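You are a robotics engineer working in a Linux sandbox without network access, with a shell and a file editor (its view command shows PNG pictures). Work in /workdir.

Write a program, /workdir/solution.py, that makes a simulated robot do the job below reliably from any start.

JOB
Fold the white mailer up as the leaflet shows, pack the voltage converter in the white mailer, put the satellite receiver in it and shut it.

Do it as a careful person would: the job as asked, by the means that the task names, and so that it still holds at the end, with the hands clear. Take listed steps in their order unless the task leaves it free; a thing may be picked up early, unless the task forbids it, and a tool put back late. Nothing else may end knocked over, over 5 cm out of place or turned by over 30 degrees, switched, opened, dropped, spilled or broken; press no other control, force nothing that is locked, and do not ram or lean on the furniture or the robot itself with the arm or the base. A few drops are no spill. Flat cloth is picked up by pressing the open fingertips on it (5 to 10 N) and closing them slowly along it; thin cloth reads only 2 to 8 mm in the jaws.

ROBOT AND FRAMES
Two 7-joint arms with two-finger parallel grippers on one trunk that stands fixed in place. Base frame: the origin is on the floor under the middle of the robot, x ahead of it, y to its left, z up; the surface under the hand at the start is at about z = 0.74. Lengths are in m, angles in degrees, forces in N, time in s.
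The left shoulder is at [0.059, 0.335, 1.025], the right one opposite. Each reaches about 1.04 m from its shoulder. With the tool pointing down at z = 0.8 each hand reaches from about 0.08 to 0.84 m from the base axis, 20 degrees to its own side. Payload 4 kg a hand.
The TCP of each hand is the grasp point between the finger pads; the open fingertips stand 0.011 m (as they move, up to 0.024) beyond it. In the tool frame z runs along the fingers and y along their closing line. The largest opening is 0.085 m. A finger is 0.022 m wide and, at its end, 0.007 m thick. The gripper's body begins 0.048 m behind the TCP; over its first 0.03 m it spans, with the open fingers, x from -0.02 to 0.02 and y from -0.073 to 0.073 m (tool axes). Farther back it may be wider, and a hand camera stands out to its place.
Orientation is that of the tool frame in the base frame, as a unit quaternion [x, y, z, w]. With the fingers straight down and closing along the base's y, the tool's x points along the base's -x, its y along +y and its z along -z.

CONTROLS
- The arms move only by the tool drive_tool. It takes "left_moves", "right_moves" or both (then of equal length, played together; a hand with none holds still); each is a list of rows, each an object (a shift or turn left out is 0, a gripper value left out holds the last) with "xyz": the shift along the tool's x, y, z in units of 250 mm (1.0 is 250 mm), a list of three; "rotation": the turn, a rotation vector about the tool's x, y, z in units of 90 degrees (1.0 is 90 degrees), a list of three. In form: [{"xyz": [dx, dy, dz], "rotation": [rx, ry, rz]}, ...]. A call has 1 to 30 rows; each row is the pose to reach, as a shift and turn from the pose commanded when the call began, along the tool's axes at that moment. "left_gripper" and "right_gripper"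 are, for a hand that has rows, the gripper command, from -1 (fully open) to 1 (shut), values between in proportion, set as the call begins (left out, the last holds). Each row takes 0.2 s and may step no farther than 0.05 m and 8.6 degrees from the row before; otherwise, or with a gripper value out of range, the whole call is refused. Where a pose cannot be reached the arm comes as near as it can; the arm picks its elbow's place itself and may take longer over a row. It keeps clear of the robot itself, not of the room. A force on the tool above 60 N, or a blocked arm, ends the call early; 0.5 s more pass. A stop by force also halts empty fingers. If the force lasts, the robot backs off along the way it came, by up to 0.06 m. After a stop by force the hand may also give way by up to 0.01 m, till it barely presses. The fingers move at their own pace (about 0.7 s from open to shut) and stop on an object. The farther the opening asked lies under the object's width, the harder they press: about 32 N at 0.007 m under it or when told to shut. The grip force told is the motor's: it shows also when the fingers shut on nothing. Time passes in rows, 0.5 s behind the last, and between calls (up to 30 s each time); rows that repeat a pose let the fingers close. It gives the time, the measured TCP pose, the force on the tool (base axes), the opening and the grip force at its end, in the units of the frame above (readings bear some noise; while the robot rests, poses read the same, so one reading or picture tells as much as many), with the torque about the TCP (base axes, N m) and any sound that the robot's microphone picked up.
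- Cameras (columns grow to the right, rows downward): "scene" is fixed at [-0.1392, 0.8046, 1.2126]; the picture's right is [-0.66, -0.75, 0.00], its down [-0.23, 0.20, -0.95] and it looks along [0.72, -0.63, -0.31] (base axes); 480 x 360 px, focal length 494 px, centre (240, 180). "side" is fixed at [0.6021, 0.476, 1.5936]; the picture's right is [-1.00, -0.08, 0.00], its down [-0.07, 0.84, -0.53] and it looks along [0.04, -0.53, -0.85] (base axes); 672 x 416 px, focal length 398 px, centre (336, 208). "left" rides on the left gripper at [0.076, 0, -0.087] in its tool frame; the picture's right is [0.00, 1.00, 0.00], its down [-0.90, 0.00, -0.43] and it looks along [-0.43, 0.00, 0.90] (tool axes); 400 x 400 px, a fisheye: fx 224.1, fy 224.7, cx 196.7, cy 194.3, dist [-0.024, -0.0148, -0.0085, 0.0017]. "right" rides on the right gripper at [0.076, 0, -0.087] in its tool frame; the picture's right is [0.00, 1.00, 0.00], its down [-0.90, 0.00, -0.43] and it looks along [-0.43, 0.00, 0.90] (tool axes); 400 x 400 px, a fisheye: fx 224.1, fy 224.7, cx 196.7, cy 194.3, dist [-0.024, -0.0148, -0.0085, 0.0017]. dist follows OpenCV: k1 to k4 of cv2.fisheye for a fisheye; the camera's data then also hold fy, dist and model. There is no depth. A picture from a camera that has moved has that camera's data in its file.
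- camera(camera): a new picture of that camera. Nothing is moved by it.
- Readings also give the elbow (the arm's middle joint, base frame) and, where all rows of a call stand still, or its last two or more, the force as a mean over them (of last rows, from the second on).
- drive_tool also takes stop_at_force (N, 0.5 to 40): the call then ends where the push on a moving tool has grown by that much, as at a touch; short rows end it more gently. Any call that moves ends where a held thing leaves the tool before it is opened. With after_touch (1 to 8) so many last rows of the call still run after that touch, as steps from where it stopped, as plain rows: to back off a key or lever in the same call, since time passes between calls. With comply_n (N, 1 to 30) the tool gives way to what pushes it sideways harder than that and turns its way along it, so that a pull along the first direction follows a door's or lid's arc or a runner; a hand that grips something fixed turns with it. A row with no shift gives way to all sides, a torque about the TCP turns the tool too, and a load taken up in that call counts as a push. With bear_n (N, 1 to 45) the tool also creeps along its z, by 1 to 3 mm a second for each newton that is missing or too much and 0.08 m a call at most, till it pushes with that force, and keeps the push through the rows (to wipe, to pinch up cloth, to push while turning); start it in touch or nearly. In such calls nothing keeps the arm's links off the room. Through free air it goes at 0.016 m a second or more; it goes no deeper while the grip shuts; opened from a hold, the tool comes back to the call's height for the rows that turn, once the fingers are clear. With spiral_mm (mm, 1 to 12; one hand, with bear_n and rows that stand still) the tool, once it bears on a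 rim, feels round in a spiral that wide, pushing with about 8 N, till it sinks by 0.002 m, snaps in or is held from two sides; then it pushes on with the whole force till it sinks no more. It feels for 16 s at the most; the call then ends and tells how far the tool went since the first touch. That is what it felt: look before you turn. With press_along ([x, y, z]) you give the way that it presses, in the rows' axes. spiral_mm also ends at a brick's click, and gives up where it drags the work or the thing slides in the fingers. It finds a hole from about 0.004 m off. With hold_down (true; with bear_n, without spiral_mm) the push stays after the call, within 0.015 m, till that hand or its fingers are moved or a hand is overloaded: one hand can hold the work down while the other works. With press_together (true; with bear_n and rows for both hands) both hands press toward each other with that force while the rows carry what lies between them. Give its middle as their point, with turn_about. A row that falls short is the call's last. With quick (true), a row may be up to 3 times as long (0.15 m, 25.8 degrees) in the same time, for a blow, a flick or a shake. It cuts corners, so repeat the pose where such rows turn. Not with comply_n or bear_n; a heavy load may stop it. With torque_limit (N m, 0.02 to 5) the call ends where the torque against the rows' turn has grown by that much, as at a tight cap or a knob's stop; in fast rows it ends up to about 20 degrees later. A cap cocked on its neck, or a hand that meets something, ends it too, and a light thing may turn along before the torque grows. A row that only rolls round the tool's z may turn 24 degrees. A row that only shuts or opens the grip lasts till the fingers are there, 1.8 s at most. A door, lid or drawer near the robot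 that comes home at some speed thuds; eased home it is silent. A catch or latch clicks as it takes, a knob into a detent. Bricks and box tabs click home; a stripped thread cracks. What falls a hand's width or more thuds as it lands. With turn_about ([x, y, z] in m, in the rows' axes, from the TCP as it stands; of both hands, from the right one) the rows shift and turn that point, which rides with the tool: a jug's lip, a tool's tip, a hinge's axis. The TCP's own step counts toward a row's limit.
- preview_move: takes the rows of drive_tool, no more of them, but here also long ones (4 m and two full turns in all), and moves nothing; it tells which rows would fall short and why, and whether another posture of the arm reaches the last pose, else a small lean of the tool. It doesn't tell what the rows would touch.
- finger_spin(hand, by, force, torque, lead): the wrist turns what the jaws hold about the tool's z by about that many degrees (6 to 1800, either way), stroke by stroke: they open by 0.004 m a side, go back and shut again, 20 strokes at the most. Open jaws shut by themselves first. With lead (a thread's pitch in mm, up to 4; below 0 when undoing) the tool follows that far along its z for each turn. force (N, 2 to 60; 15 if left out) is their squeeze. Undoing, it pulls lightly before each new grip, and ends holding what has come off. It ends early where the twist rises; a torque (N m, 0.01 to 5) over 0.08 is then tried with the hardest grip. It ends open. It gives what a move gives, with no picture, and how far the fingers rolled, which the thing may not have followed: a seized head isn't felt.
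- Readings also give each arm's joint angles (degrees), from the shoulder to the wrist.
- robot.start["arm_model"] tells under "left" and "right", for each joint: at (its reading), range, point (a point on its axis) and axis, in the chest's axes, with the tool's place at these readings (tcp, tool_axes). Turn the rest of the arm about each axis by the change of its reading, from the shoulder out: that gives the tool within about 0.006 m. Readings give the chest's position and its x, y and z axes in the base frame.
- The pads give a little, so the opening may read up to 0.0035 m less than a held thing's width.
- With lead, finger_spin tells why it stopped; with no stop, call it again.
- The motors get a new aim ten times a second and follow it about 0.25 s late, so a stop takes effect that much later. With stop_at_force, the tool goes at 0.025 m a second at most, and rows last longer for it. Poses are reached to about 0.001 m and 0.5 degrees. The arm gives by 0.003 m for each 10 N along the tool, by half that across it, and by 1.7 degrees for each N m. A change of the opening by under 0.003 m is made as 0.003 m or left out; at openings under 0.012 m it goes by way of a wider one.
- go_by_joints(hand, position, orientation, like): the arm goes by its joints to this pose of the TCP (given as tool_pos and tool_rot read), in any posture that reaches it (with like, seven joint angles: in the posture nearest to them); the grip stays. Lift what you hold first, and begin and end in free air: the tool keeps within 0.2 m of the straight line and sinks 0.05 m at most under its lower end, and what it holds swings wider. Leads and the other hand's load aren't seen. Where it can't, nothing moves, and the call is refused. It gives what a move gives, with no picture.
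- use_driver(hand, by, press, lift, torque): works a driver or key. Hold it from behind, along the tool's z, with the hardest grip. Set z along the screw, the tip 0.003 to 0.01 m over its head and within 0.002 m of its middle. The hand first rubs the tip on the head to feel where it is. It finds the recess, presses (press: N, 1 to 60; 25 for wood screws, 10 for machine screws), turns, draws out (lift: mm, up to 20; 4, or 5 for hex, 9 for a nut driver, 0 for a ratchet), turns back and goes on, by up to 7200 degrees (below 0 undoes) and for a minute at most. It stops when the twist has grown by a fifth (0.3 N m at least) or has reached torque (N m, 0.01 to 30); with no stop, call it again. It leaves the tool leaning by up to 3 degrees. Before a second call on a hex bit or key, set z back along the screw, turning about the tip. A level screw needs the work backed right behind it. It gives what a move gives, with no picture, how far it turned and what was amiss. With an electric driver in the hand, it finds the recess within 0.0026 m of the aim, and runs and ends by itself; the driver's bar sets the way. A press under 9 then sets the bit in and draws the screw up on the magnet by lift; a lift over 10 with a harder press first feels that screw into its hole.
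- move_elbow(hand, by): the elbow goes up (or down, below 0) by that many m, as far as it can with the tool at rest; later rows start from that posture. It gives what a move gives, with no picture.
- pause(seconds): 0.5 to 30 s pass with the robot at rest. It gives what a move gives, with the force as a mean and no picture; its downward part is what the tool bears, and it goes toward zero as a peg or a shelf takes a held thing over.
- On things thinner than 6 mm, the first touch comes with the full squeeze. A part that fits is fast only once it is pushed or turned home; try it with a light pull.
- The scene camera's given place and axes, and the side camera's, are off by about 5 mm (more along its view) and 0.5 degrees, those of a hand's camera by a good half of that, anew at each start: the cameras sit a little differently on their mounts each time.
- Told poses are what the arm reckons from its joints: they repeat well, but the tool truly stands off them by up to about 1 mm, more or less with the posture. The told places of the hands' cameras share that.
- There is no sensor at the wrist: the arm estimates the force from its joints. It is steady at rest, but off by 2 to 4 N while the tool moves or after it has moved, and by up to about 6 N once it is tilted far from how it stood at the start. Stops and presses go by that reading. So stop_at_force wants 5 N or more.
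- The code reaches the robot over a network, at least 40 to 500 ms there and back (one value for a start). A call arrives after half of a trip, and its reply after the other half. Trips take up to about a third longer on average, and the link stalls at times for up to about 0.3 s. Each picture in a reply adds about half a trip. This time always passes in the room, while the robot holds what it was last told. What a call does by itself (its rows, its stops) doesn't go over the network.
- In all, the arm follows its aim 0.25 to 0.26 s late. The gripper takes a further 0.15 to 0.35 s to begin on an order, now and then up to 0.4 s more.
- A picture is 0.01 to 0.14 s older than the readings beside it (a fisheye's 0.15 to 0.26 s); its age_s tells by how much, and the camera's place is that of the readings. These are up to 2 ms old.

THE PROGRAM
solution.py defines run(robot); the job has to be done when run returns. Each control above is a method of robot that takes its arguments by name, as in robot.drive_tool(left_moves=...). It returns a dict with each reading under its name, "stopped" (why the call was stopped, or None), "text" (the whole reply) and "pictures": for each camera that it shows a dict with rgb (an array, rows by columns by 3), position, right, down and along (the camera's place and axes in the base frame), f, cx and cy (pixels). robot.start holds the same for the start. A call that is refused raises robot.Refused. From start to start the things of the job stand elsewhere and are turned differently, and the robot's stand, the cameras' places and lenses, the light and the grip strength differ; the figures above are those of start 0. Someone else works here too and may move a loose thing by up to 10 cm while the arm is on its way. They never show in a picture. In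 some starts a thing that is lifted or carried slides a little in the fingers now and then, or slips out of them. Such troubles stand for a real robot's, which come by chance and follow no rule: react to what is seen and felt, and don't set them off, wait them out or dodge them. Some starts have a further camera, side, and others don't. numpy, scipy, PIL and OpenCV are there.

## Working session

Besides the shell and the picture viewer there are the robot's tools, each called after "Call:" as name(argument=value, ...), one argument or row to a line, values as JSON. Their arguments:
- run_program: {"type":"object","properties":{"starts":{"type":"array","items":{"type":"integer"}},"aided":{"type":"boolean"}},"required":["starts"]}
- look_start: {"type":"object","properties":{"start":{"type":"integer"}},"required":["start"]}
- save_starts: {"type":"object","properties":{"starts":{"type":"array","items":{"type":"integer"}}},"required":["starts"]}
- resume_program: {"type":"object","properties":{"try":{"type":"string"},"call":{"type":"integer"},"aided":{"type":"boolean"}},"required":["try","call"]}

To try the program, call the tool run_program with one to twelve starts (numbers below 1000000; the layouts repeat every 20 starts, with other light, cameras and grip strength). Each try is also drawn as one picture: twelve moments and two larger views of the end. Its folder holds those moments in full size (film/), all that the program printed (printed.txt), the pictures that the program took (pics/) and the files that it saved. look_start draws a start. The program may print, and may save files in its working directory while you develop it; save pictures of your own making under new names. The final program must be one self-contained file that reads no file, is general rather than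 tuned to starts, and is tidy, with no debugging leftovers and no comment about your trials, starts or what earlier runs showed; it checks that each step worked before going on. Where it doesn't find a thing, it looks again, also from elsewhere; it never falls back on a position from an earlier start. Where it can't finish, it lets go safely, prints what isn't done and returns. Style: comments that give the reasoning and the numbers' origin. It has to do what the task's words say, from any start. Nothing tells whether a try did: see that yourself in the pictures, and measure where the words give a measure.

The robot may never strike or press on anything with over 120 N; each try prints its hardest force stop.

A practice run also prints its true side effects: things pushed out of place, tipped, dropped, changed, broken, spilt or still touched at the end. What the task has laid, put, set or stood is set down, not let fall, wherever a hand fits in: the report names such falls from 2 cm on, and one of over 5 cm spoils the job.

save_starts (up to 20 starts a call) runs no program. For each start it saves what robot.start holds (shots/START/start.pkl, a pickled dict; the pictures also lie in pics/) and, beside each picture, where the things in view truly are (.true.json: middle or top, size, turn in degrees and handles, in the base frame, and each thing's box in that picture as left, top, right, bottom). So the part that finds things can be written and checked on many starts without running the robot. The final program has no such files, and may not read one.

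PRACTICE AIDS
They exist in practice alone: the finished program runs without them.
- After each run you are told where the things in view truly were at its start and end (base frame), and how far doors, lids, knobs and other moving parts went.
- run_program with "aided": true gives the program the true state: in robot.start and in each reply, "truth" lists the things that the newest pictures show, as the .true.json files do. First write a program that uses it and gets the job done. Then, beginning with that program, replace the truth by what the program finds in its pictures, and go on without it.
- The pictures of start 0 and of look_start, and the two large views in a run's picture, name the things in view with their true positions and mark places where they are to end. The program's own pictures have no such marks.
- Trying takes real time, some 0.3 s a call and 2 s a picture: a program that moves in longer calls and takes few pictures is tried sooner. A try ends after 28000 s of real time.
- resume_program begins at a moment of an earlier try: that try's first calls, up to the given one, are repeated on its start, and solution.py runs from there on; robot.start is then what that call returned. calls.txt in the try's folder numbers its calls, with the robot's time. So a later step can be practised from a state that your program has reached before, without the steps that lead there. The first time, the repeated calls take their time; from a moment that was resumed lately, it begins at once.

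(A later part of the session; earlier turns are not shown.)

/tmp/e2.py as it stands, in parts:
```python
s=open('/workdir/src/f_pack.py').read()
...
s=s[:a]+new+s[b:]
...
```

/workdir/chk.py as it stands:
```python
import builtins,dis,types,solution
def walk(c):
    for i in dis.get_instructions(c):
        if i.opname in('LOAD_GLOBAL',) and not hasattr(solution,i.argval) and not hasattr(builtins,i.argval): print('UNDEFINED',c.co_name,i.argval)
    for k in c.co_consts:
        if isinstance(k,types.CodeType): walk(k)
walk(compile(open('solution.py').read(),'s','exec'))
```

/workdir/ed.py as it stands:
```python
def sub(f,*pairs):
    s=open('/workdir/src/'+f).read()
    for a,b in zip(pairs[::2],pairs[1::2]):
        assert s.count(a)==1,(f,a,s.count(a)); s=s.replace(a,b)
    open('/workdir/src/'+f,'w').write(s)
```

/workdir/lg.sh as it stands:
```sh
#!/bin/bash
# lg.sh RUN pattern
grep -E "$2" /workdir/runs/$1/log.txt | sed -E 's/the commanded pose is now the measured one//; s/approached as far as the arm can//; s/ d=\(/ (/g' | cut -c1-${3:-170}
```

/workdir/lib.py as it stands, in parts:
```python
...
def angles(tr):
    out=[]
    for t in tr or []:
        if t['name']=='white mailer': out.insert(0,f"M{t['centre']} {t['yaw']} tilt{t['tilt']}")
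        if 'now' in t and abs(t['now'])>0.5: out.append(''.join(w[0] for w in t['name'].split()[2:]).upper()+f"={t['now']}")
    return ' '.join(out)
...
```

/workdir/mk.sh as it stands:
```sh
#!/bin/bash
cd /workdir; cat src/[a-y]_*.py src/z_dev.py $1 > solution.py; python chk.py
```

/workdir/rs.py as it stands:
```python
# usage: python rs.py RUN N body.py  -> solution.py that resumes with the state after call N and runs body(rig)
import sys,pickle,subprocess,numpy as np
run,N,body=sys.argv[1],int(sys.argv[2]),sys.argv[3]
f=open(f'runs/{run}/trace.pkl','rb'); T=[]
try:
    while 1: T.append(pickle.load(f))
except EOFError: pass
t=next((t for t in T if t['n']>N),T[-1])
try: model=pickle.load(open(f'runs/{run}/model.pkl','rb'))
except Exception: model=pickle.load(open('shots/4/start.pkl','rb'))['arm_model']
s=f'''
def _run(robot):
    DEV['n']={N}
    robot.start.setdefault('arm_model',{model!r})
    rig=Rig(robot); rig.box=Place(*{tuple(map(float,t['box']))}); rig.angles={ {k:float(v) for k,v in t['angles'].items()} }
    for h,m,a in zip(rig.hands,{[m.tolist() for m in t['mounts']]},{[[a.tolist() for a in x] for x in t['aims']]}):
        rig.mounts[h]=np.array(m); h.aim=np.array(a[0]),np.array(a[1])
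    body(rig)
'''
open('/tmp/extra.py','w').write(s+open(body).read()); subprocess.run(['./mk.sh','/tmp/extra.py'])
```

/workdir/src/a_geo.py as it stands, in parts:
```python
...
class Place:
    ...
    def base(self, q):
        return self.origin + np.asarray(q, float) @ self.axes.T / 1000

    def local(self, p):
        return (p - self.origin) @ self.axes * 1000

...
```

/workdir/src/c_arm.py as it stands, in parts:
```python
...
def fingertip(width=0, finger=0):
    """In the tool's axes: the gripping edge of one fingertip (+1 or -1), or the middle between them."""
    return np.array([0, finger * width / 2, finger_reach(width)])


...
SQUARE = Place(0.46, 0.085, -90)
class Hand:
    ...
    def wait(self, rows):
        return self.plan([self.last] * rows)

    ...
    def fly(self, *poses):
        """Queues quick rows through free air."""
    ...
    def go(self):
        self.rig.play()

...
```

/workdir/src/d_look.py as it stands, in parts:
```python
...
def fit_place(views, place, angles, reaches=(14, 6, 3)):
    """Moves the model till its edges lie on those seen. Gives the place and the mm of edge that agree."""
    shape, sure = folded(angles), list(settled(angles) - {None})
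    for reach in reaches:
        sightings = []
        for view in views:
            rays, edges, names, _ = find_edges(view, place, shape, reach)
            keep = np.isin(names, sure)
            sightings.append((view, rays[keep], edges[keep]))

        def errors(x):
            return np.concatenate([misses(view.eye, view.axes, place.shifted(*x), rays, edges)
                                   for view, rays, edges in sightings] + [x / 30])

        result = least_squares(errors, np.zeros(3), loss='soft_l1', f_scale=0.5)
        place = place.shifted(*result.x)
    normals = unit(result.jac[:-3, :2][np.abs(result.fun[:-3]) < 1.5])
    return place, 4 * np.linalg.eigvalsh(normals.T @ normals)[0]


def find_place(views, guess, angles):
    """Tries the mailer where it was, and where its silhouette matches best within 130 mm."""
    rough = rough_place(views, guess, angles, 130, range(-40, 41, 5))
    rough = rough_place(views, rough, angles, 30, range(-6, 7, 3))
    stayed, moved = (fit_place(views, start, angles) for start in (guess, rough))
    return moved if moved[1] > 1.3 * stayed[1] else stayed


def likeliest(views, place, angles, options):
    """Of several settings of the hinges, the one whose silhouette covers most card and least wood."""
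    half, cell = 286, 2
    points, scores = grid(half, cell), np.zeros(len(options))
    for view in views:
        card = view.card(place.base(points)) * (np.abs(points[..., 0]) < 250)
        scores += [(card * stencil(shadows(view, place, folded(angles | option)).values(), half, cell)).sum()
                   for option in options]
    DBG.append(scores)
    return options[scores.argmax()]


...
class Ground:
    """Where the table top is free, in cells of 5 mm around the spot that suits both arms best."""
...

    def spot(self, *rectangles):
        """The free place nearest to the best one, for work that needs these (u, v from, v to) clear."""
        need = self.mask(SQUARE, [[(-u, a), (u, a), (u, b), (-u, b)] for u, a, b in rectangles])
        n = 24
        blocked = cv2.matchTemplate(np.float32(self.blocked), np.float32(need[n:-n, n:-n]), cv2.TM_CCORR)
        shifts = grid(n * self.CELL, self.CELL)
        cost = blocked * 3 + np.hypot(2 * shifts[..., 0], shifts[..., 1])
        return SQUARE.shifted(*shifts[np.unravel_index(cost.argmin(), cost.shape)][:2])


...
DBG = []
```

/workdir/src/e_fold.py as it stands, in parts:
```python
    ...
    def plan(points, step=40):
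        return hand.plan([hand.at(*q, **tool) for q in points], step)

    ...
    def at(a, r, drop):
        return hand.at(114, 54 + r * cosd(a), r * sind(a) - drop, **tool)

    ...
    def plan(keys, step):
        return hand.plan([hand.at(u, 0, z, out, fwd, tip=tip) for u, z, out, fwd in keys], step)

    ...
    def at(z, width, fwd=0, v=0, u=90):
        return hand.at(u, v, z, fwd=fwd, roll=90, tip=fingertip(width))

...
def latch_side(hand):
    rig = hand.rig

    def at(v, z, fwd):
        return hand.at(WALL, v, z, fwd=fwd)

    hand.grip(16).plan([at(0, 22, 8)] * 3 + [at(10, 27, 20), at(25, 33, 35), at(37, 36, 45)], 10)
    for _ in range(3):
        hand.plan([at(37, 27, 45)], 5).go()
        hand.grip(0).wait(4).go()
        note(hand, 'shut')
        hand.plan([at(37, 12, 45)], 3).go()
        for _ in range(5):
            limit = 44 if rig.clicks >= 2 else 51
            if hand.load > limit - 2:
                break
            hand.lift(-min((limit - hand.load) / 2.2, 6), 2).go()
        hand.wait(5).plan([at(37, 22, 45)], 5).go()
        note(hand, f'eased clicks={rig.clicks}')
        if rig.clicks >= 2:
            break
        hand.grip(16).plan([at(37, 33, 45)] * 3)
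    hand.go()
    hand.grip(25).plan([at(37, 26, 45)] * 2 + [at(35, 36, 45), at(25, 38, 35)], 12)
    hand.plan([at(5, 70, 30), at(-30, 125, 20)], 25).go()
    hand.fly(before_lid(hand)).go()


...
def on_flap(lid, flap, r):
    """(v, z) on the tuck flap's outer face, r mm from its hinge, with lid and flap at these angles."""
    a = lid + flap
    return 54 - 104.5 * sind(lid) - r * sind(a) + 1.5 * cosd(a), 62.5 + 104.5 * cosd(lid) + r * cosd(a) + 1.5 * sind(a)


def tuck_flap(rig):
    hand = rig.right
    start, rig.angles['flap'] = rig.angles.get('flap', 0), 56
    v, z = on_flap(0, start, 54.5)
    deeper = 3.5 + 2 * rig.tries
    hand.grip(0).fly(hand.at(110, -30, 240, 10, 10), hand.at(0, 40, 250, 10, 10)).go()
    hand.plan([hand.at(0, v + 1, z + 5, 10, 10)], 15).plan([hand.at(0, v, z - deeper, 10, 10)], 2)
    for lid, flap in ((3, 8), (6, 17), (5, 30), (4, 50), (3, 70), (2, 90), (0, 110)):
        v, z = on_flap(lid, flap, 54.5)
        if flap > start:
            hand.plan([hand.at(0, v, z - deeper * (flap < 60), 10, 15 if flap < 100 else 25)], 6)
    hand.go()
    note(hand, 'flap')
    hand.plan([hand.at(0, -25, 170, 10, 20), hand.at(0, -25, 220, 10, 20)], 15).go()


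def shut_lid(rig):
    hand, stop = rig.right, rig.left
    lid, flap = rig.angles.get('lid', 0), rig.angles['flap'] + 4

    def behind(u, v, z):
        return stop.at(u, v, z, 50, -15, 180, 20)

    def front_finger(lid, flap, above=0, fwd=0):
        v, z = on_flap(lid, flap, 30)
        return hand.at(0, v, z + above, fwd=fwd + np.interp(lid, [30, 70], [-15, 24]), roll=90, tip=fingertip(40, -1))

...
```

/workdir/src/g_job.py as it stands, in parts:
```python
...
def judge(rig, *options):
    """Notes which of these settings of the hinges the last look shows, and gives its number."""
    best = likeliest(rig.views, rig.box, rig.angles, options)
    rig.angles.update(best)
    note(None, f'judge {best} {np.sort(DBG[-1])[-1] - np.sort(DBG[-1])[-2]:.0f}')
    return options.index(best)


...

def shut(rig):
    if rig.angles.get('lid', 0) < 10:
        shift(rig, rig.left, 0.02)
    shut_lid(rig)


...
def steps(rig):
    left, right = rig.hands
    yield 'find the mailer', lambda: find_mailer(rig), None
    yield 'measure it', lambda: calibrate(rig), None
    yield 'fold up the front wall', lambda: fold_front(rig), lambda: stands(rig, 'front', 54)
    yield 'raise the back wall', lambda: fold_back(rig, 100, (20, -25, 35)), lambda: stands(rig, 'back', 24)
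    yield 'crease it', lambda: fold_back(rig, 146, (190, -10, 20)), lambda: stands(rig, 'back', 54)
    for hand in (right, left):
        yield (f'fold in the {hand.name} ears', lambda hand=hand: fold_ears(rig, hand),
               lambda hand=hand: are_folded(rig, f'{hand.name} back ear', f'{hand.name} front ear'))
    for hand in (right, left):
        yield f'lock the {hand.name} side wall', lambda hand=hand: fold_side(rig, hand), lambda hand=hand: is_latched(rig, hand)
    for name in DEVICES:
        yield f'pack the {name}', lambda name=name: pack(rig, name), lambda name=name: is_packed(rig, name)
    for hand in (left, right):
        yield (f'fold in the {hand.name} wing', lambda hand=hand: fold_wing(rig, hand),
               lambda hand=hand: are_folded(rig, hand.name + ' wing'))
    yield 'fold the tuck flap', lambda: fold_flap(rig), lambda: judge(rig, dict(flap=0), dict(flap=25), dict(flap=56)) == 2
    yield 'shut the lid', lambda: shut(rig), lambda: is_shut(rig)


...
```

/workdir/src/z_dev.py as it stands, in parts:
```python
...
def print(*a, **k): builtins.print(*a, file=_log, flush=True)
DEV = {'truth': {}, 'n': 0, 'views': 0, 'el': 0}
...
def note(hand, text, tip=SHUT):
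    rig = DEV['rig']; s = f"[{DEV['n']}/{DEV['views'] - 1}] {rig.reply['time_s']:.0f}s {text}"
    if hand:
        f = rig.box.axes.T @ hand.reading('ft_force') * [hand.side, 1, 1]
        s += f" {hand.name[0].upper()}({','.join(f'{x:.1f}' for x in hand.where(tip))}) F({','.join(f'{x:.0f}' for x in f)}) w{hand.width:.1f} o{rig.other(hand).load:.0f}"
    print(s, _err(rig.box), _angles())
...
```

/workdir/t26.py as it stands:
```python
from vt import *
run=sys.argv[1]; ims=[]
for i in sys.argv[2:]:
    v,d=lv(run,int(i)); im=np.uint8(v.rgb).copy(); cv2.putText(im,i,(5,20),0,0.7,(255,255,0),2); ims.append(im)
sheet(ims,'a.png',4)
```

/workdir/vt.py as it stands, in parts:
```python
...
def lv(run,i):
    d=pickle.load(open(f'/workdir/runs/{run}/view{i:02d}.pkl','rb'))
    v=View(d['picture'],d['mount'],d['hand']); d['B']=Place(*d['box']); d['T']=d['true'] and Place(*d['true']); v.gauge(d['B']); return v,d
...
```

View /workdir/v/a.png

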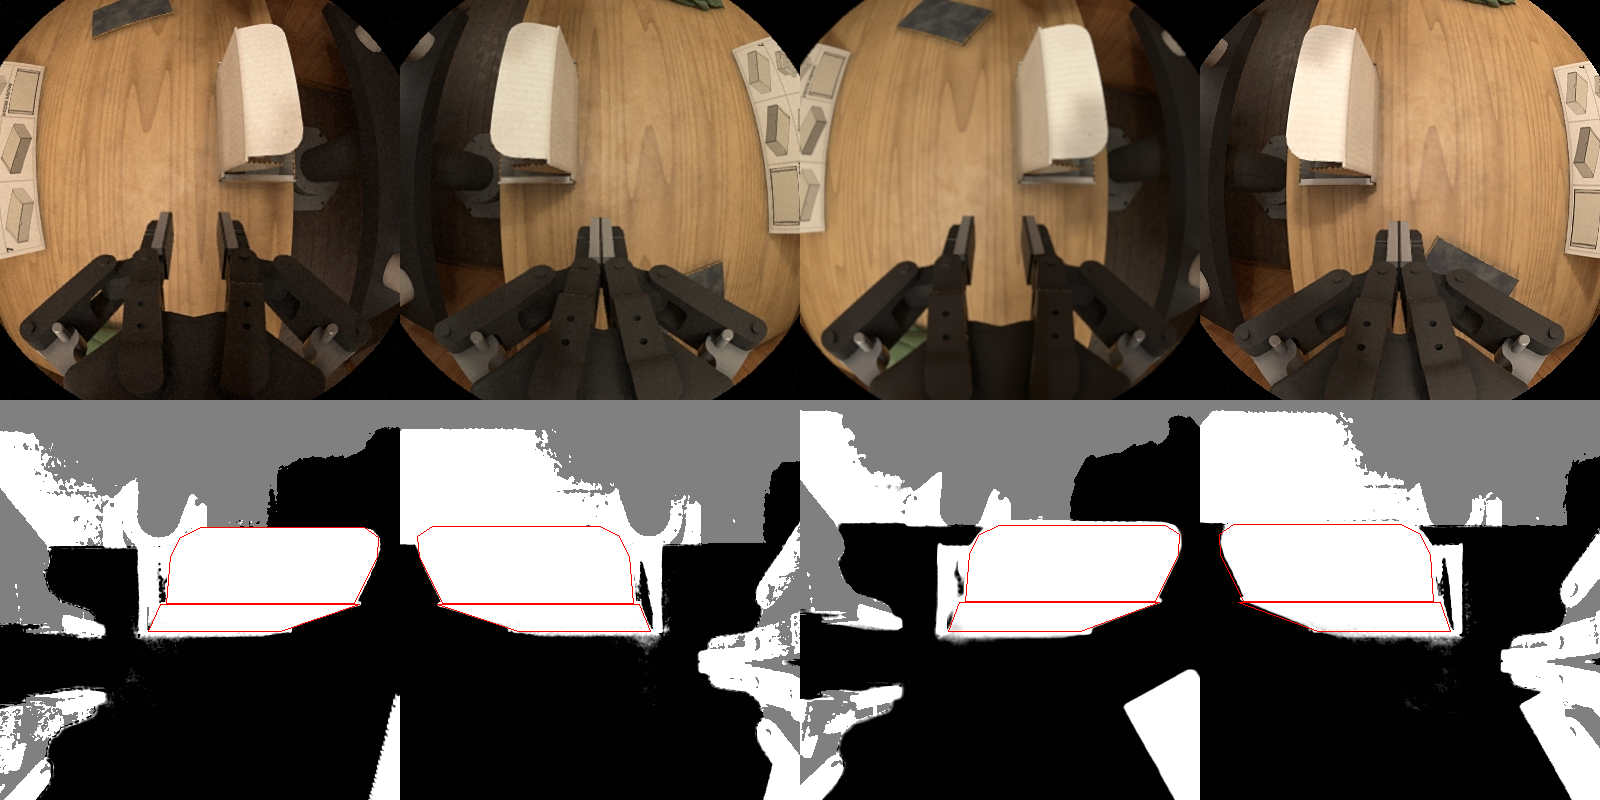

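```bash
cd /workdir; python - <<'E'
from ed import sub
sub('d_look.py',"def likeliest(views, place, angles, options):","def likeliest(views, place, angles, options, ground):",
"""    for view in views:
        card = view.card(place.base(points)) * (np.abs(points[..., 0]) < 250)
""","""    counted = (np.abs(points[..., 0]) < 250) & ((points[..., 1] > -54) | ground.free(place.base(points)))
    for view in views:
        card = view.card(place.base(points)) * counted
""",
"""    def spot(self, *rectangles):""","""    def free(self, points):
        column, row, _ = np.moveaxis(np.float32((SQUARE.local(points) + self.HALF) / self.CELL), -1, 0)
        return cv2.remap(self.blocked, column, row, cv2.INTER_NEAREST) == 0

    def spot(self, *rectangles):""")
sub('g_job.py',"likeliest(rig.views, rig.box, rig.angles, options)","likeliest(rig.views, rig.box, rig.angles, options, rig.ground)")
E
cat > t35.py <<'E'
from vt import *
import re,time
class All:
    def free(s,p): return np.ones(p.shape[:-1],bool)
def ground(run):
    (a,d),(b,_)=lv(run,0),lv(run,1); return Ground([a,b],d['T'])
def looked(run,k):
    vs=[lv(run,k-1),lv(run,k)]
    while len(vs)<6 and k-len(vs)>0:
        p=lv(run,k-len(vs))
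        if vs[0][1]['n']-p[1]['n']>2 or p[1]['angles']!=vs[0][1]['angles'] or p[1]['box']!=vs[0][1]['box']: break
        vs=[lv(run,k-len(vs)-1),p]+vs
    return [v for v,_ in vs],vs[-1][1]
if __name__=='__main__':
  for run in sorted(glob.glob('runs/07[01]_start*')):
    L=open(run+'/log.txt').read().split('\n'); run=run[5:]; G=ground(run)
    for key in ("judge {'flap'","tucked","judge {'lid'"):
      for l in [x for x in L if key in x][:1 if key=='tucked' else 9]:
        k=int(re.match(r'\[\d+/(\d+)\]',l).group(1))
        vs,d=looked(run,k)
        tr=[t['now'] for n,t in sorted(d['truth'].items()) if n in('white mailer lid','white mailer tuck flap')]
        ang=dict(d['angles']); P=find_place(vs,d['B'],ang)[0]
        opts=[dict(lid=l,flap=f) for l in range(-6,17,2) for f in (0,25,44,50,56,62)]
        if 'lid' in key: opts=[dict(lid=91,flap=88)]+[dict(lid=lid, flap=flap) for lid in range(0, 73, 8) for flap in (-40, 0, 30, 56, 90, 120)]
        out=[]
        for g in (All(),G):
            b=likeliest(vs,P,ang,opts,g); s=np.sort(DBG[-1]); out.append((*b.values(),int(s[-1]-s[-2])))
        print(run,len(vs),tr,*out)
E
python t35.py
```

```text
070_start43 2 [5.5, 53.3] (6, 56, 47) (6, 56, 47)
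070_start43 2 [5.4, 52.9] (6, 56, 34) (6, 56, 34)
070_start43 2 [91.3, 88.2] (91, 88, 203) (91, 88, 203)
070_start49 2 [5.0, 53.0] (6, 50, 77) (6, 50, 77)
070_start49 2 [5.0, 52.6] (6, 50, 34) (6, 50, 34)
070_start51 2 [0.8, 55.0] (2, 56, 58) (2, 56, 58)
070_start51 2 [0.8, 54.7] (2, 56, 8) (2, 56, 8)
070_start51 2 [91.3, 88.2] (91, 88, 125) (91, 88, 125)
070_start52 2 [0.7, 54.4] (2, 50, 93) (2, 50, 93)
070_start52 2 [0.7, 54.2] (2, 50, 99) (2, 50, 99)
070_start52 2 [91.3, 88.2] (91, 88, 136) (91, 88, 136)
070_start54 2 [0.7, 56.3] (2, 56, 102) (2, 56, 102)
070_start54 2 [0.7, 55.9] (2, 56, 110) (2, 56, 110)
070_start54 2 [91.3, 88.3] (91, 88, 143) (91, 88, 143)
070_start55 2 [0.8, 54.5] (2, 56, 94) (2, 56, 94)
070_start55 2 [0.7, 54.2] (2, 56, 157) (2, 56, 157)
070_start55 2 [91.3, 88.2] (91, 88, 117) (91, 88, 117)
070_start56 2 [0.6, 53.7] (0, 50, 44) (0, 50, 44)
070_start56 2 [0.6, 53.5] (0, 56, 199) (0, 56, 199)
070_start56 2 [91.3, 88.2] (91, 88, 158) (91, 88, 158)
071_start41 4 [5.2, 54.5] (6, 56, 76) (6, 56, 81)
071_start41 4 [5.2, 54.0] (6, 56, 126) (6, 50, 15)
071_start41 2 [91.4, 88.2] (91, 88, 138) (91, 88, 159)
071_start44 2 [0.8, 54.9] (2, 56, 245) (2, 56, 245)
071_start44 2 [0.8, 54.5] (2, 56, 75) (2, 56, 75)
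071_start44 2 [91.3, 88.2] (91, 88, 188) (91, 88, 188)
071_start45 2 [0.7, 54.1] (0, 56, 35) (0, 56, 35)
071_start45 2 [0.6, 53.7] (2, 50, 114) (2, 50, 114)
071_start45 2 [91.3, 88.2] (91, 88, 136) (91, 88, 136)
071_start47 2 [0.6, 54.1] (2, 50, 129) (2, 50, 129)
071_start47 2 [0.6, 53.7] (0, 56, 44) (0, 56, 44)
071_start47 2 [91.3, 88.2] (91, 88, 208) (91, 88, 208)
071_start49 4 [7.4, 52.3] (8, 50, 158) (8, 50, 158)
071_start49 4 [7.4, 51.9] (8, 50, 54) (8, 50, 50)
071_start49 4 [46.1, 48.3] (48, 30, 921) (48, 30, 171)
071_start49 2 [91.5, 88.1] (91, 88, 203) (91, 88, 203)
071_start50 2 [2.0, 53.7] (2, 56, 126) (2, 56, 126)
071_start50 2 [2.0, 53.4] (2, 56, 192) (2, 56, 192)
071_start50 2 [91.4, 88.2] (91, 88, 154) (91, 88, 154)
071_start56 2 [0.8, 53.7] (0, 56, 56) (0, 56, 56)
071_start56 2 [0.8, 53.4] (0, 56, 115) (0, 56, 115)
071_start56 2 [91.3, 88.2] (91, 88, 231) (91, 88, 231)
```

```bash
cd /workdir; python - <<'E'
from ed import sub
sub('d_look.py',"def likeliest(views, place, angles, options, ground):","def likeliest(views, place, angles, options):",
"""    counted = (np.abs(points[..., 0]) < 250) & ((points[..., 1] > -54) | ground.free(place.base(points)))
    for view in views:
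        card = view.card(place.base(points)) * counted
""","""    for view in views:
        card = view.card(place.base(points)) * (np.abs(points[..., 0]) < 250)
""",
"""    def free(self, points):
        column, row, _ = np.moveaxis(np.float32((SQUARE.local(points) + self.HALF) / self.CELL), -1, 0)
        return cv2.remap(self.blocked, column, row, cv2.INTER_NEAREST) == 0

    def spot(self, *rectangles):""","""    def spot(self, *rectangles):""")
sub('g_job.py',"likeliest(rig.views, rig.box, rig.angles, options, rig.ground)","likeliest(rig.views, rig.box, rig.angles, options)",
"lambda: judge(rig, dict(flap=0), dict(flap=25), dict(flap=56)) == 2","lambda: is_bent(rig)",
"""def shut(rig):
    if rig.angles.get('lid', 0) < 10:""","""def is_bent(rig):
    judge(rig, *[dict(lid=lid, flap=flap) for lid in range(-1, 16, 2) for flap in (0, 25, 54)])
    return rig.angles['flap'] == 54


def shut(rig):
    if rig.angles['lid'] < 16:""")
sub('e_fold.py',"""    start, rig.angles['flap'] = rig.angles.get('flap', 0), 56
    v, z = on_flap(0, start, 54.5)""","""    lean, start = rig.angles.get('lid', 0), rig.angles.get('flap', 0)
    rig.angles['flap'] = 54
    v, z = on_flap(lean, start, 54.5)""",
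"v, z = on_flap(lid, flap, 54.5)\n        if flap > start","v, z = on_flap(lean + lid, flap, 54.5)\n        if flap > start",
"lid, flap = rig.angles.get('lid', 0), rig.angles['flap'] + 4","lid, flap = rig.angles['lid'], rig.angles['flap'] + 6")
E
./lg.sh 070_start49 '' 170 | tail -8
cat > /tmp/b.py <<'E'
def body(rig):
    hand, stop = rig.right, rig.left
    rig.angles.update(lid=7,flap=54)
    lid, flap = 7, 60
    def behind(u, v, z):
        return stop.at(u, v, z, 50, -15, 180, 20)
    def front_finger(lid, flap, above=0, fwd=0):
        v, z = on_flap(lid, flap, 30)
        return hand.at(0, v, z + above, fwd=fwd + np.interp(lid, [30, 70], [-15, 24]), roll=90, tip=fingertip(40, -1))
    def tell(s):
        note(hand,s,fingertip(40,-1)); print('     ',{''.join(w[0] for w in t['name'].split()[2:]).upper():t['now'] for t in DEV['truth'].values() if t['n']==DEV['n'] and any(k in t['name'] for k in('lid','flap','back wall')) and 'now' in t and 'wing' not in t['name']})
    hand.fly(front_finger(lid, flap, 40, 12)).go()
    stop.plan([behind(10, 73, 35)], 25).plan([behind(10, 66.3, 35)], 3)
    hand.plan([front_finger(lid, flap, 5)], 10).wait(3).go(); tell('start')
    for a in (90,116):
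        hand.plan([front_finger(lid, a)], 8).go(); tell(f'flap {a}')
    for a in (15, 30, 45, 52, 56, 60, 65, 70):
        hand.plan([front_finger(a, 119)], 8).go(); tell(f'lid {a}')
E
python rs.py 071_start49 360 /tmp/b.py
```

```text
  STOP [295] stopped in row 3 (right hand): the held thing left the tool;  [-2.0, -2.7, 3.0] [-0.6, -0.1, 0.4]
[299/61] 572s look 55 (-0.1,-1.6,-0.1) before (-0.8,-11.1,0.4) L=33 TF=60
[302/63] 574s look 29 (10.0,-2.2,-0.3) before (-0.8,-11.1,0.4) 
[305/65] 576s look 21 (10.5,-3.4,0.3) before (-0.8,-11.1,0.4) 
[308/67] 577s look 20 (10.5,-3.2,0.1) before (-0.8,-11.1,0.4) 
[311/69] 578s look 21 (10.5,-3.2,0.1) before (-0.8,-11.1,0.4) 
Stopped: the mailer is not to be seen. Not done: shut the lid.
[311/69] 578s END (-0.8,-11.1,0.4) 
```

Call:
resume_program(
  try="071_start49",
  call=360,
  aided=true,
)

```text
start 49: the program ran to its end; ended at 703 s after 12 calls; force stops 0; side effects: pm box back is still touched; pm box lid is still touched; pm box flap is still touched; picture: runs/075_start49/film.png
truly, at the start (base frame, m): white mailer middle [0.614, 0.058, 0.741], turned -94.0 degrees; voltage converter middle [0.677, -0.231, 0.761], turned -120.0 degrees; white mailer inside top [0.618, 0.057, 0.743], turned -94.0 degrees; satellite receiver middle [0.758, -0.278, 0.761], turned -120.0 degrees; white mailer left front ear middle [0.539, 0.177, 0.741], turned to -0.0 degrees (shut 90.0, open 0.0); white mailer left outer wall middle [0.623, 0.181, 0.741], turned to -0.0 degrees (shut 90.0, open 0.0); white mailer front wall middle [0.53, 0.063, 0.741], turned to 0.0 degrees (shut 90.0, open 0.0); white mailer left wall top middle [0.625, 0.215, 0.741], turned to 0.0 degrees (shut 90.0, open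 0.0); white mailer left inner wall middle [0.627, 0.248, 0.741], turned to 0.0 degrees (shut 90.0, open 0.0); white mailer left back ear middle [0.705, 0.165, 0.741], turned to 0.0 degrees (shut 90.0, open 0.0); white mailer back wall middle [0.698, 0.052, 0.741], turned to -0.0 degrees (shut 90.0, open 0.0); white mailer right front ear middle [0.523, -0.05, 0.741], turned to -0.0 degrees (shut 90.0, open 0.0); white mailer right outer wall middle [0.605, -0.066, 0.741], turned to -0.0 degrees (shut 90.0, open 0.0); white mailer right inner wall middle [0.601, -0.133, 0.741], turned to 0.0 degrees (shut 90.0, open 0.0); white mailer right wall top middle [0.603, -0.1, 0.741], turned to 0.0 degrees (shut 90.0, open 0.0); white mailer left lid wing middle [0.789, 0.15, 0.741], turned to 0.0 degrees (shut 90.0, open 0.0)
truly, at the end (base frame, m): white mailer middle [0.512, 0.021, 0.741], turned -89.0 degrees; voltage converter middle [0.515, 0.063, 0.752], turned 1.0 degrees; white mailer inside top [0.516, 0.021, 0.743], turned -89.0 degrees; satellite receiver middle [0.515, -0.003, 0.752], turned -1.0 degrees; white mailer tuck flap middle [0.47, 0.021, 0.814], turned to 116.9 degrees (shut 90.0, open 0.0); white mailer back wall middle [0.566, 0.022, 0.772], turned to 91.3 degrees (shut 90.0, open 0.0); white mailer lid middle [0.516, 0.021, 0.822], turned to 67.3 degrees (shut 90.0, open 0.0); white mailer front wall middle [0.458, 0.021, 0.772], turned to 90.2 degrees (shut 90.0, open 0.0); white mailer left lid wing middle [0.507, 0.102, 0.801], turned to 92.2 degrees (shut 90.0, open 0.0); white mailer right lid wing middle [0.508, -0.06, 0.801], turned to 92.5 degrees (shut 90.0, open 0.0); white mailer left inner wall middle [0.512, 0.108, 0.773], turned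 to 94.6 degrees (shut 90.0, open 0.0); white mailer left wall top middle [0.512, 0.111, 0.803], turned to 84.7 degrees (shut 90.0, open 0.0); white mailer left outer wall middle [0.511, 0.115, 0.772], turned to 89.6 degrees (shut 90.0, open 0.0); white mailer right wall top middle [0.513, -0.069, 0.803], turned to 79.1 degrees (shut 90.0, open 0.0); white mailer right inner wall middle [0.513, -0.065, 0.774], turned to 100.1 degrees (shut 90.0, open 0.0); white mailer right outer wall middle [0.513, -0.072, 0.772], turned to 89.7 degrees (shut 90.0, open 0.0)
truly, parts that move: white mailer left front ear turns from 90 (shut) to 0 (open) degrees: -0 at the start, -0 to -0 on the way, -0 at the end; white mailer left outer wall turns from 90 (shut) to 0 (open) degrees: -0 at the start, -0 to 89.6 on the way, 89.6 at the end; white mailer front wall turns from 90 (shut) to 0 (open) degrees: 0 at the start, 0 to 90.2 on the way, 90.2 at the end; white mailer left wall top turns from 90 (shut) to 0 (open) degrees: 0 at the start, 0 to 84.7 on the way, 84.7 at the end; white mailer left inner wall turns from 90 (shut) to 0 (open) degrees: 0 at the start, 0 to 94.6 on the way, 94.6 at the end; white mailer left back ear turns from 90 (shut) to 0 (open) degrees: 0 at the start, 0 to 0 on the way, 0 at the end; white mailer back wall turns from 90 (shut) to 0 (open) degrees: -0 at the start, -0 to 91.3 on the way, 91.3 at the end; white mailer right front ear turns from 90 (shut) to 0 (open) degrees: -0 at the start, -0 to -0 on the way, -0 at the end
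```

```bash
cd /workdir; ./lg.sh 075_start49 '' 170 | grep -v "^  *{"; python t26.py 070_start49 60 61 62 63 64 65
```

```text
[362/-1] 692s start R(0.0,14.9,183.9) F(-0,-1,-1) w40.0 o2 (1.5,-1.6,-0.6) TF=52 LLW=92 BW=90 LWT=85 L=8 LIW=95 LOW=90 RLW=92 FW=90 RIW=100 RWT=79 ROW=90
[363/-1] 693s flap 90 R(-0.1,10.8,165.5) F(2,-2,3) w40.4 o2 (1.5,-1.6,-0.6) TF=82
[364/-1] 694s flap 116 R(-0.1,14.6,154.0) F(0,-3,5) w40.4 o2 (1.5,-1.6,-0.6) TF=109
[365/-1] 695s lid 15 R(-0.3,3.7,146.1) F(-0,-2,4) w40.4 o2 (1.5,-1.6,-0.6) TF=114 L=17
[366/-1] 697s lid 30 R(-0.1,-13.5,131.7) F(-1,1,5) w41.6 o2 (1.5,-1.6,-0.6) L=22
[367/-1] 698s lid 45 R(-0.4,-29.7,108.9) F(-1,1,3) w41.2 o2 (1.0,-2.4,-0.2) TF=120 L=40
[368/-1] 699s lid 52 R(-0.4,-34.7,98.2) F(-1,0,2) w41.2 o3 (1.0,-2.4,-0.2) L=47
[369/-1] 700s lid 56 R(-0.6,-36.9,91.4) F(-2,0,4) w41.2 o3 (1.1,-1.8,-0.2) L=52
[370/-1] 701s lid 60 R(-0.7,-38.0,85.5) F(-2,1,3) w41.2 o3 (0.7,-0.8,-0.4) L=56
[371/-1] 702s lid 65 R(-0.4,-40.1,77.4) F(-2,0,3) w41.2 o3 (0.5,0.4,0.0) L=62
[372/-1] 703s lid 70 R(-0.5,-41.0,68.6) F(-2,-0,3) w41.2 o3 (0.3,0.5,0.0) TF=117 L=67
[372/-1] 703s END (0.3,0.5,0.0) 
```

View /workdir/v/a.png

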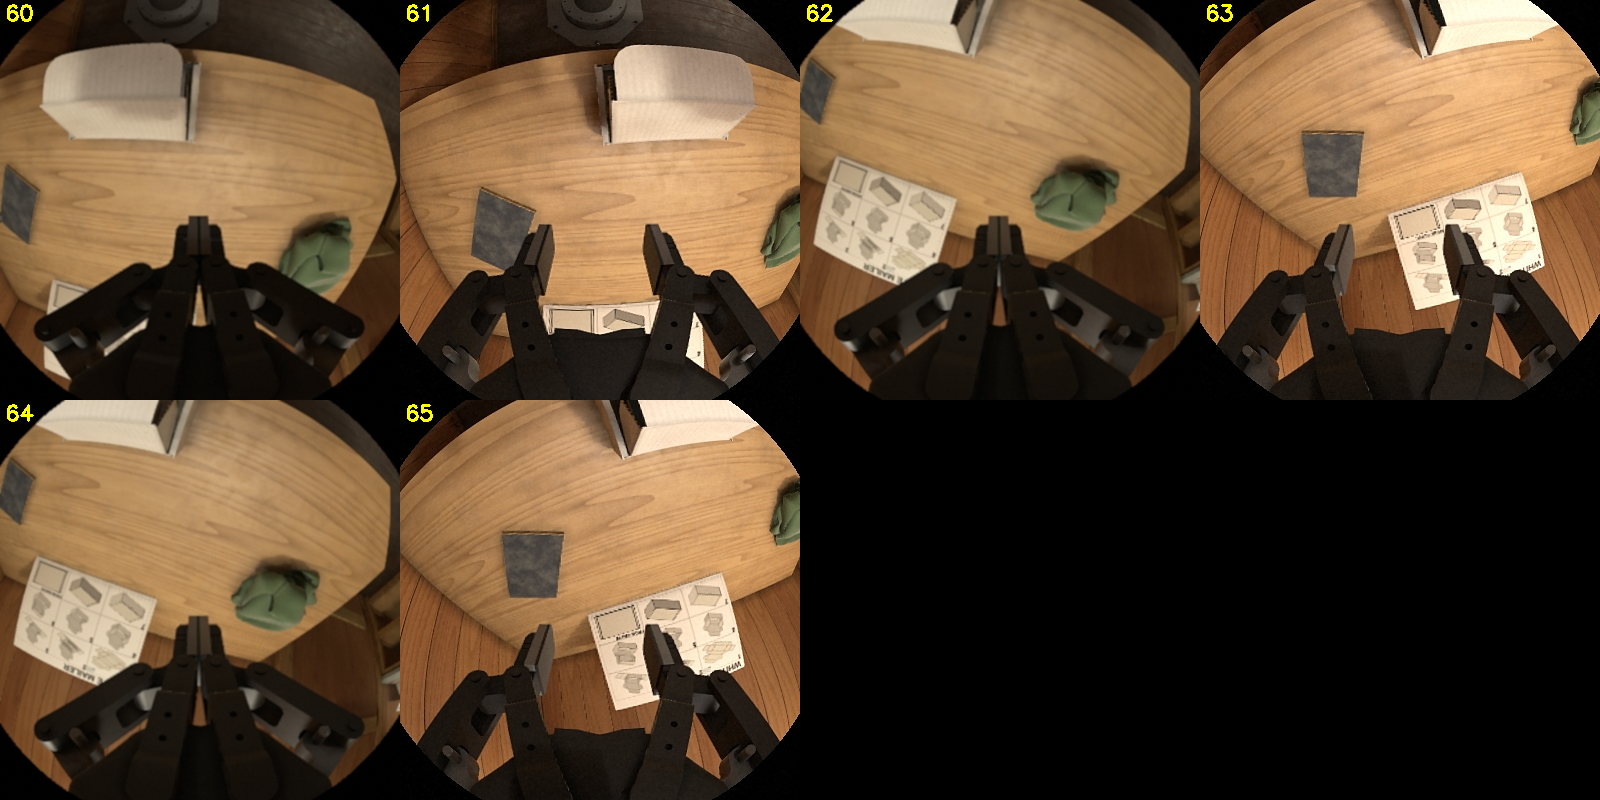

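```bash
cd /workdir; for r in runs/07[01]_start*; do echo "${r#runs/}: $(sed -n '/eased/,$p' $r/log.txt | grep -oE '(== [a-z]+ the [a-z]+|[LR]WT=[0-9]+|eased clicks=[0-9])' | sed 's/== \([a-z]*\) the \([a-z]*\)/|\1/; s/eased clicks=/e/' | tr '\n' ' ')"; done; ./lg.sh 071_start49 '' 170 | sed -n '/lock the right/,/pack the volt/p' | grep -E 'squeeze|shut|eased|pinch|click|judge'
```

```text
070_start40: e2 RWT=83 |lock LWT=20 LWT=60 LWT=98 LWT=72 LWT=79 e2 LWT=82 |pack |pack 
070_start41: e2 RWT=91 |lock LWT=22 LWT=58 LWT=98 LWT=86 LWT=75 LWT=71 LWT=80 e2 LWT=93 |pack |pack RWT=88 LWT=90 |fold 
070_start43: e2 RWT=89 |lock LWT=26 LWT=51 LWT=99 LWT=89 LWT=79 LWT=71 LWT=80 e2 LWT=89 |pack |pack RWT=86 |fold |shut 
070_start45: e0 RWT=17 RWT=24 e0 RWT=18 RWT=23 RWT=13 RWT=18 
070_start49: e2 RWT=88 |lock LWT=17 LWT=45 LWT=99 LWT=75 LWT=80 e2 LWT=86 |pack |pack |fold |shut 
070_start51: e2 RWT=91 |lock LWT=20 LWT=60 LWT=99 LWT=72 LWT=81 e2 LWT=92 |pack |pack LWT=89 |fold |shut 
070_start52: e2 RWT=84 |lock LWT=20 LWT=47 LWT=99 LWT=70 LWT=81 e2 LWT=85 |pack |pack |fold |shut 
070_start54: e0 RWT=70 RWT=65 e2 RWT=82 |lock LWT=23 LWT=50 LWT=99 LWT=83 e2 LWT=86 RWT=80 |pack |pack |fold |shut 
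070_start55: e2 RWT=88 |lock LWT=21 LWT=51 LWT=99 LWT=70 LWT=81 e2 LWT=90 |pack |pack |fold |shut 
070_start56: e2 RWT=82 |lock LWT=23 LWT=51 LWT=99 LWT=71 LWT=80 e2 |pack |pack |fold |shut LWT=83 
071_start40: 
071_start41: e2 RWT=90 |lock LWT=22 LWT=50 LWT=99 LWT=85 LWT=72 LWT=80 e2 LWT=93 |pack |pack RWT=87 LWT=90 |fold |shut 
071_start44: e2 RWT=86 |lock LWT=24 LWT=52 LWT=99 LWT=71 LWT=80 e2 LWT=90 |pack |pack |fold |shut LWT=88 
071_start45: e2 |lock RWT=83 LWT=24 LWT=53 LWT=99 LWT=80 e2 |pack |pack LWT=82 |fold |shut 
071_start46: e2 RWT=91 |lock LWT=22 LWT=49 LWT=99 LWT=83 LWT=71 LWT=81 e2 LWT=93 |pack 
071_start47: e2 |lock LWT=23 LWT=51 LWT=99 LWT=70 LWT=80 e2 LWT=82 RWT=82 |pack |pack |fold |shut 
071_start48: 
071_start49: e0 RWT=70 RWT=65 e0 RWT=70 RWT=64 e2 RWT=83 |lock LWT=24 LWT=50 LWT=99 LWT=70 LWT=78 e2 LWT=85 RWT=81 |pack |pack |fold |shut 
071_start50: e2 RWT=81 |lock LWT=21 LWT=50 LWT=99 LWT=71 LWT=79 e2 LWT=83 |pack |pack |fold |shut 
071_start56: e2 RWT=84 |lock LWT=21 LWT=50 LWT=99 LWT=70 LWT=79 e2 |pack |pack |fold |shut 
[179/38] 369s squeeze R(95.0,1.4,20.9) F(3,0,2) w9.2 o13 (0.7,-0.7,-0.4) LFE=90 RFE=90 RIW=111
[181/38] 374s shut R(91.4,37.9,27.5) F(2,-3,4) w9.6 o12 (2.6,3.5,1.8) RIW=114 RWT=66
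[186/38] 381s eased clicks=0 R(91.1,37.7,23.6) F(1,-1,6) w9.6 o13 (2.0,3.6,1.6) RIW=110 RWT=70
[188/38] 385s shut R(90.4,37.6,27.4) F(1,-1,3) w9.2 o10 (1.3,3.5,1.1) RIW=115 RWT=65
[193/38] 392s eased clicks=0 R(90.2,38.6,24.4) F(2,-1,5) w9.6 o11 (0.8,3.9,1.2) RIW=110 RWT=70
[195/38] 396s shut R(89.5,38.1,27.2) F(0,-2,2) w9.2 o10 (0.4,3.9,0.8) RIW=115 RWT=64
  > [199] heard: click, click
[200/38] 404s eased clicks=2 R(89.4,38.3,22.4) F(0,-1,1) w9.6 o11 (-0.3,3.9,0.6) RIW=97 RWT=83
[207/40] 413s judge {'right outer': 90, 'right top': 90, 'right inner': 90, 'front': 90, 'back': 90} 5617 (0.9,-0.7,-0.0) 
[213/40] 424s pinch R(88.5,1.8,30.1) F(0,-3,12) w9.6 o2 (-1.3,-0.1,0.3) 
[228/41] 464s squeeze L(94.7,0.1,22.2) F(2,-3,3) w9.2 o-2 (0.0,1.3,-0.3) LWT=70 LIW=110
[230/41] 469s shut L(90.8,36.9,26.6) F(2,-1,3) w9.6 o1 (-0.7,0.0,0.0) LWT=78 LIW=102
  > [232] heard: click, click
[236/41] 477s eased clicks=2 L(90.1,39.0,23.7) F(2,-1,4) w9.6 o1 (-0.3,0.7,-0.3) LWT=85 LIW=96 tilt1
[245/43] 489s judge {'left outer': 90, 'left top': 90, 'left inner': 90, 'front': 90, 'back': 90} 5536 (1.1,-0.5,-0.0) 
```

```bash
cd /workdir; ./mk.sh; tail -3 solution.py
```

```text
    note(None, 'END')
USE_TRUTH = True
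VERBOSE = False
```

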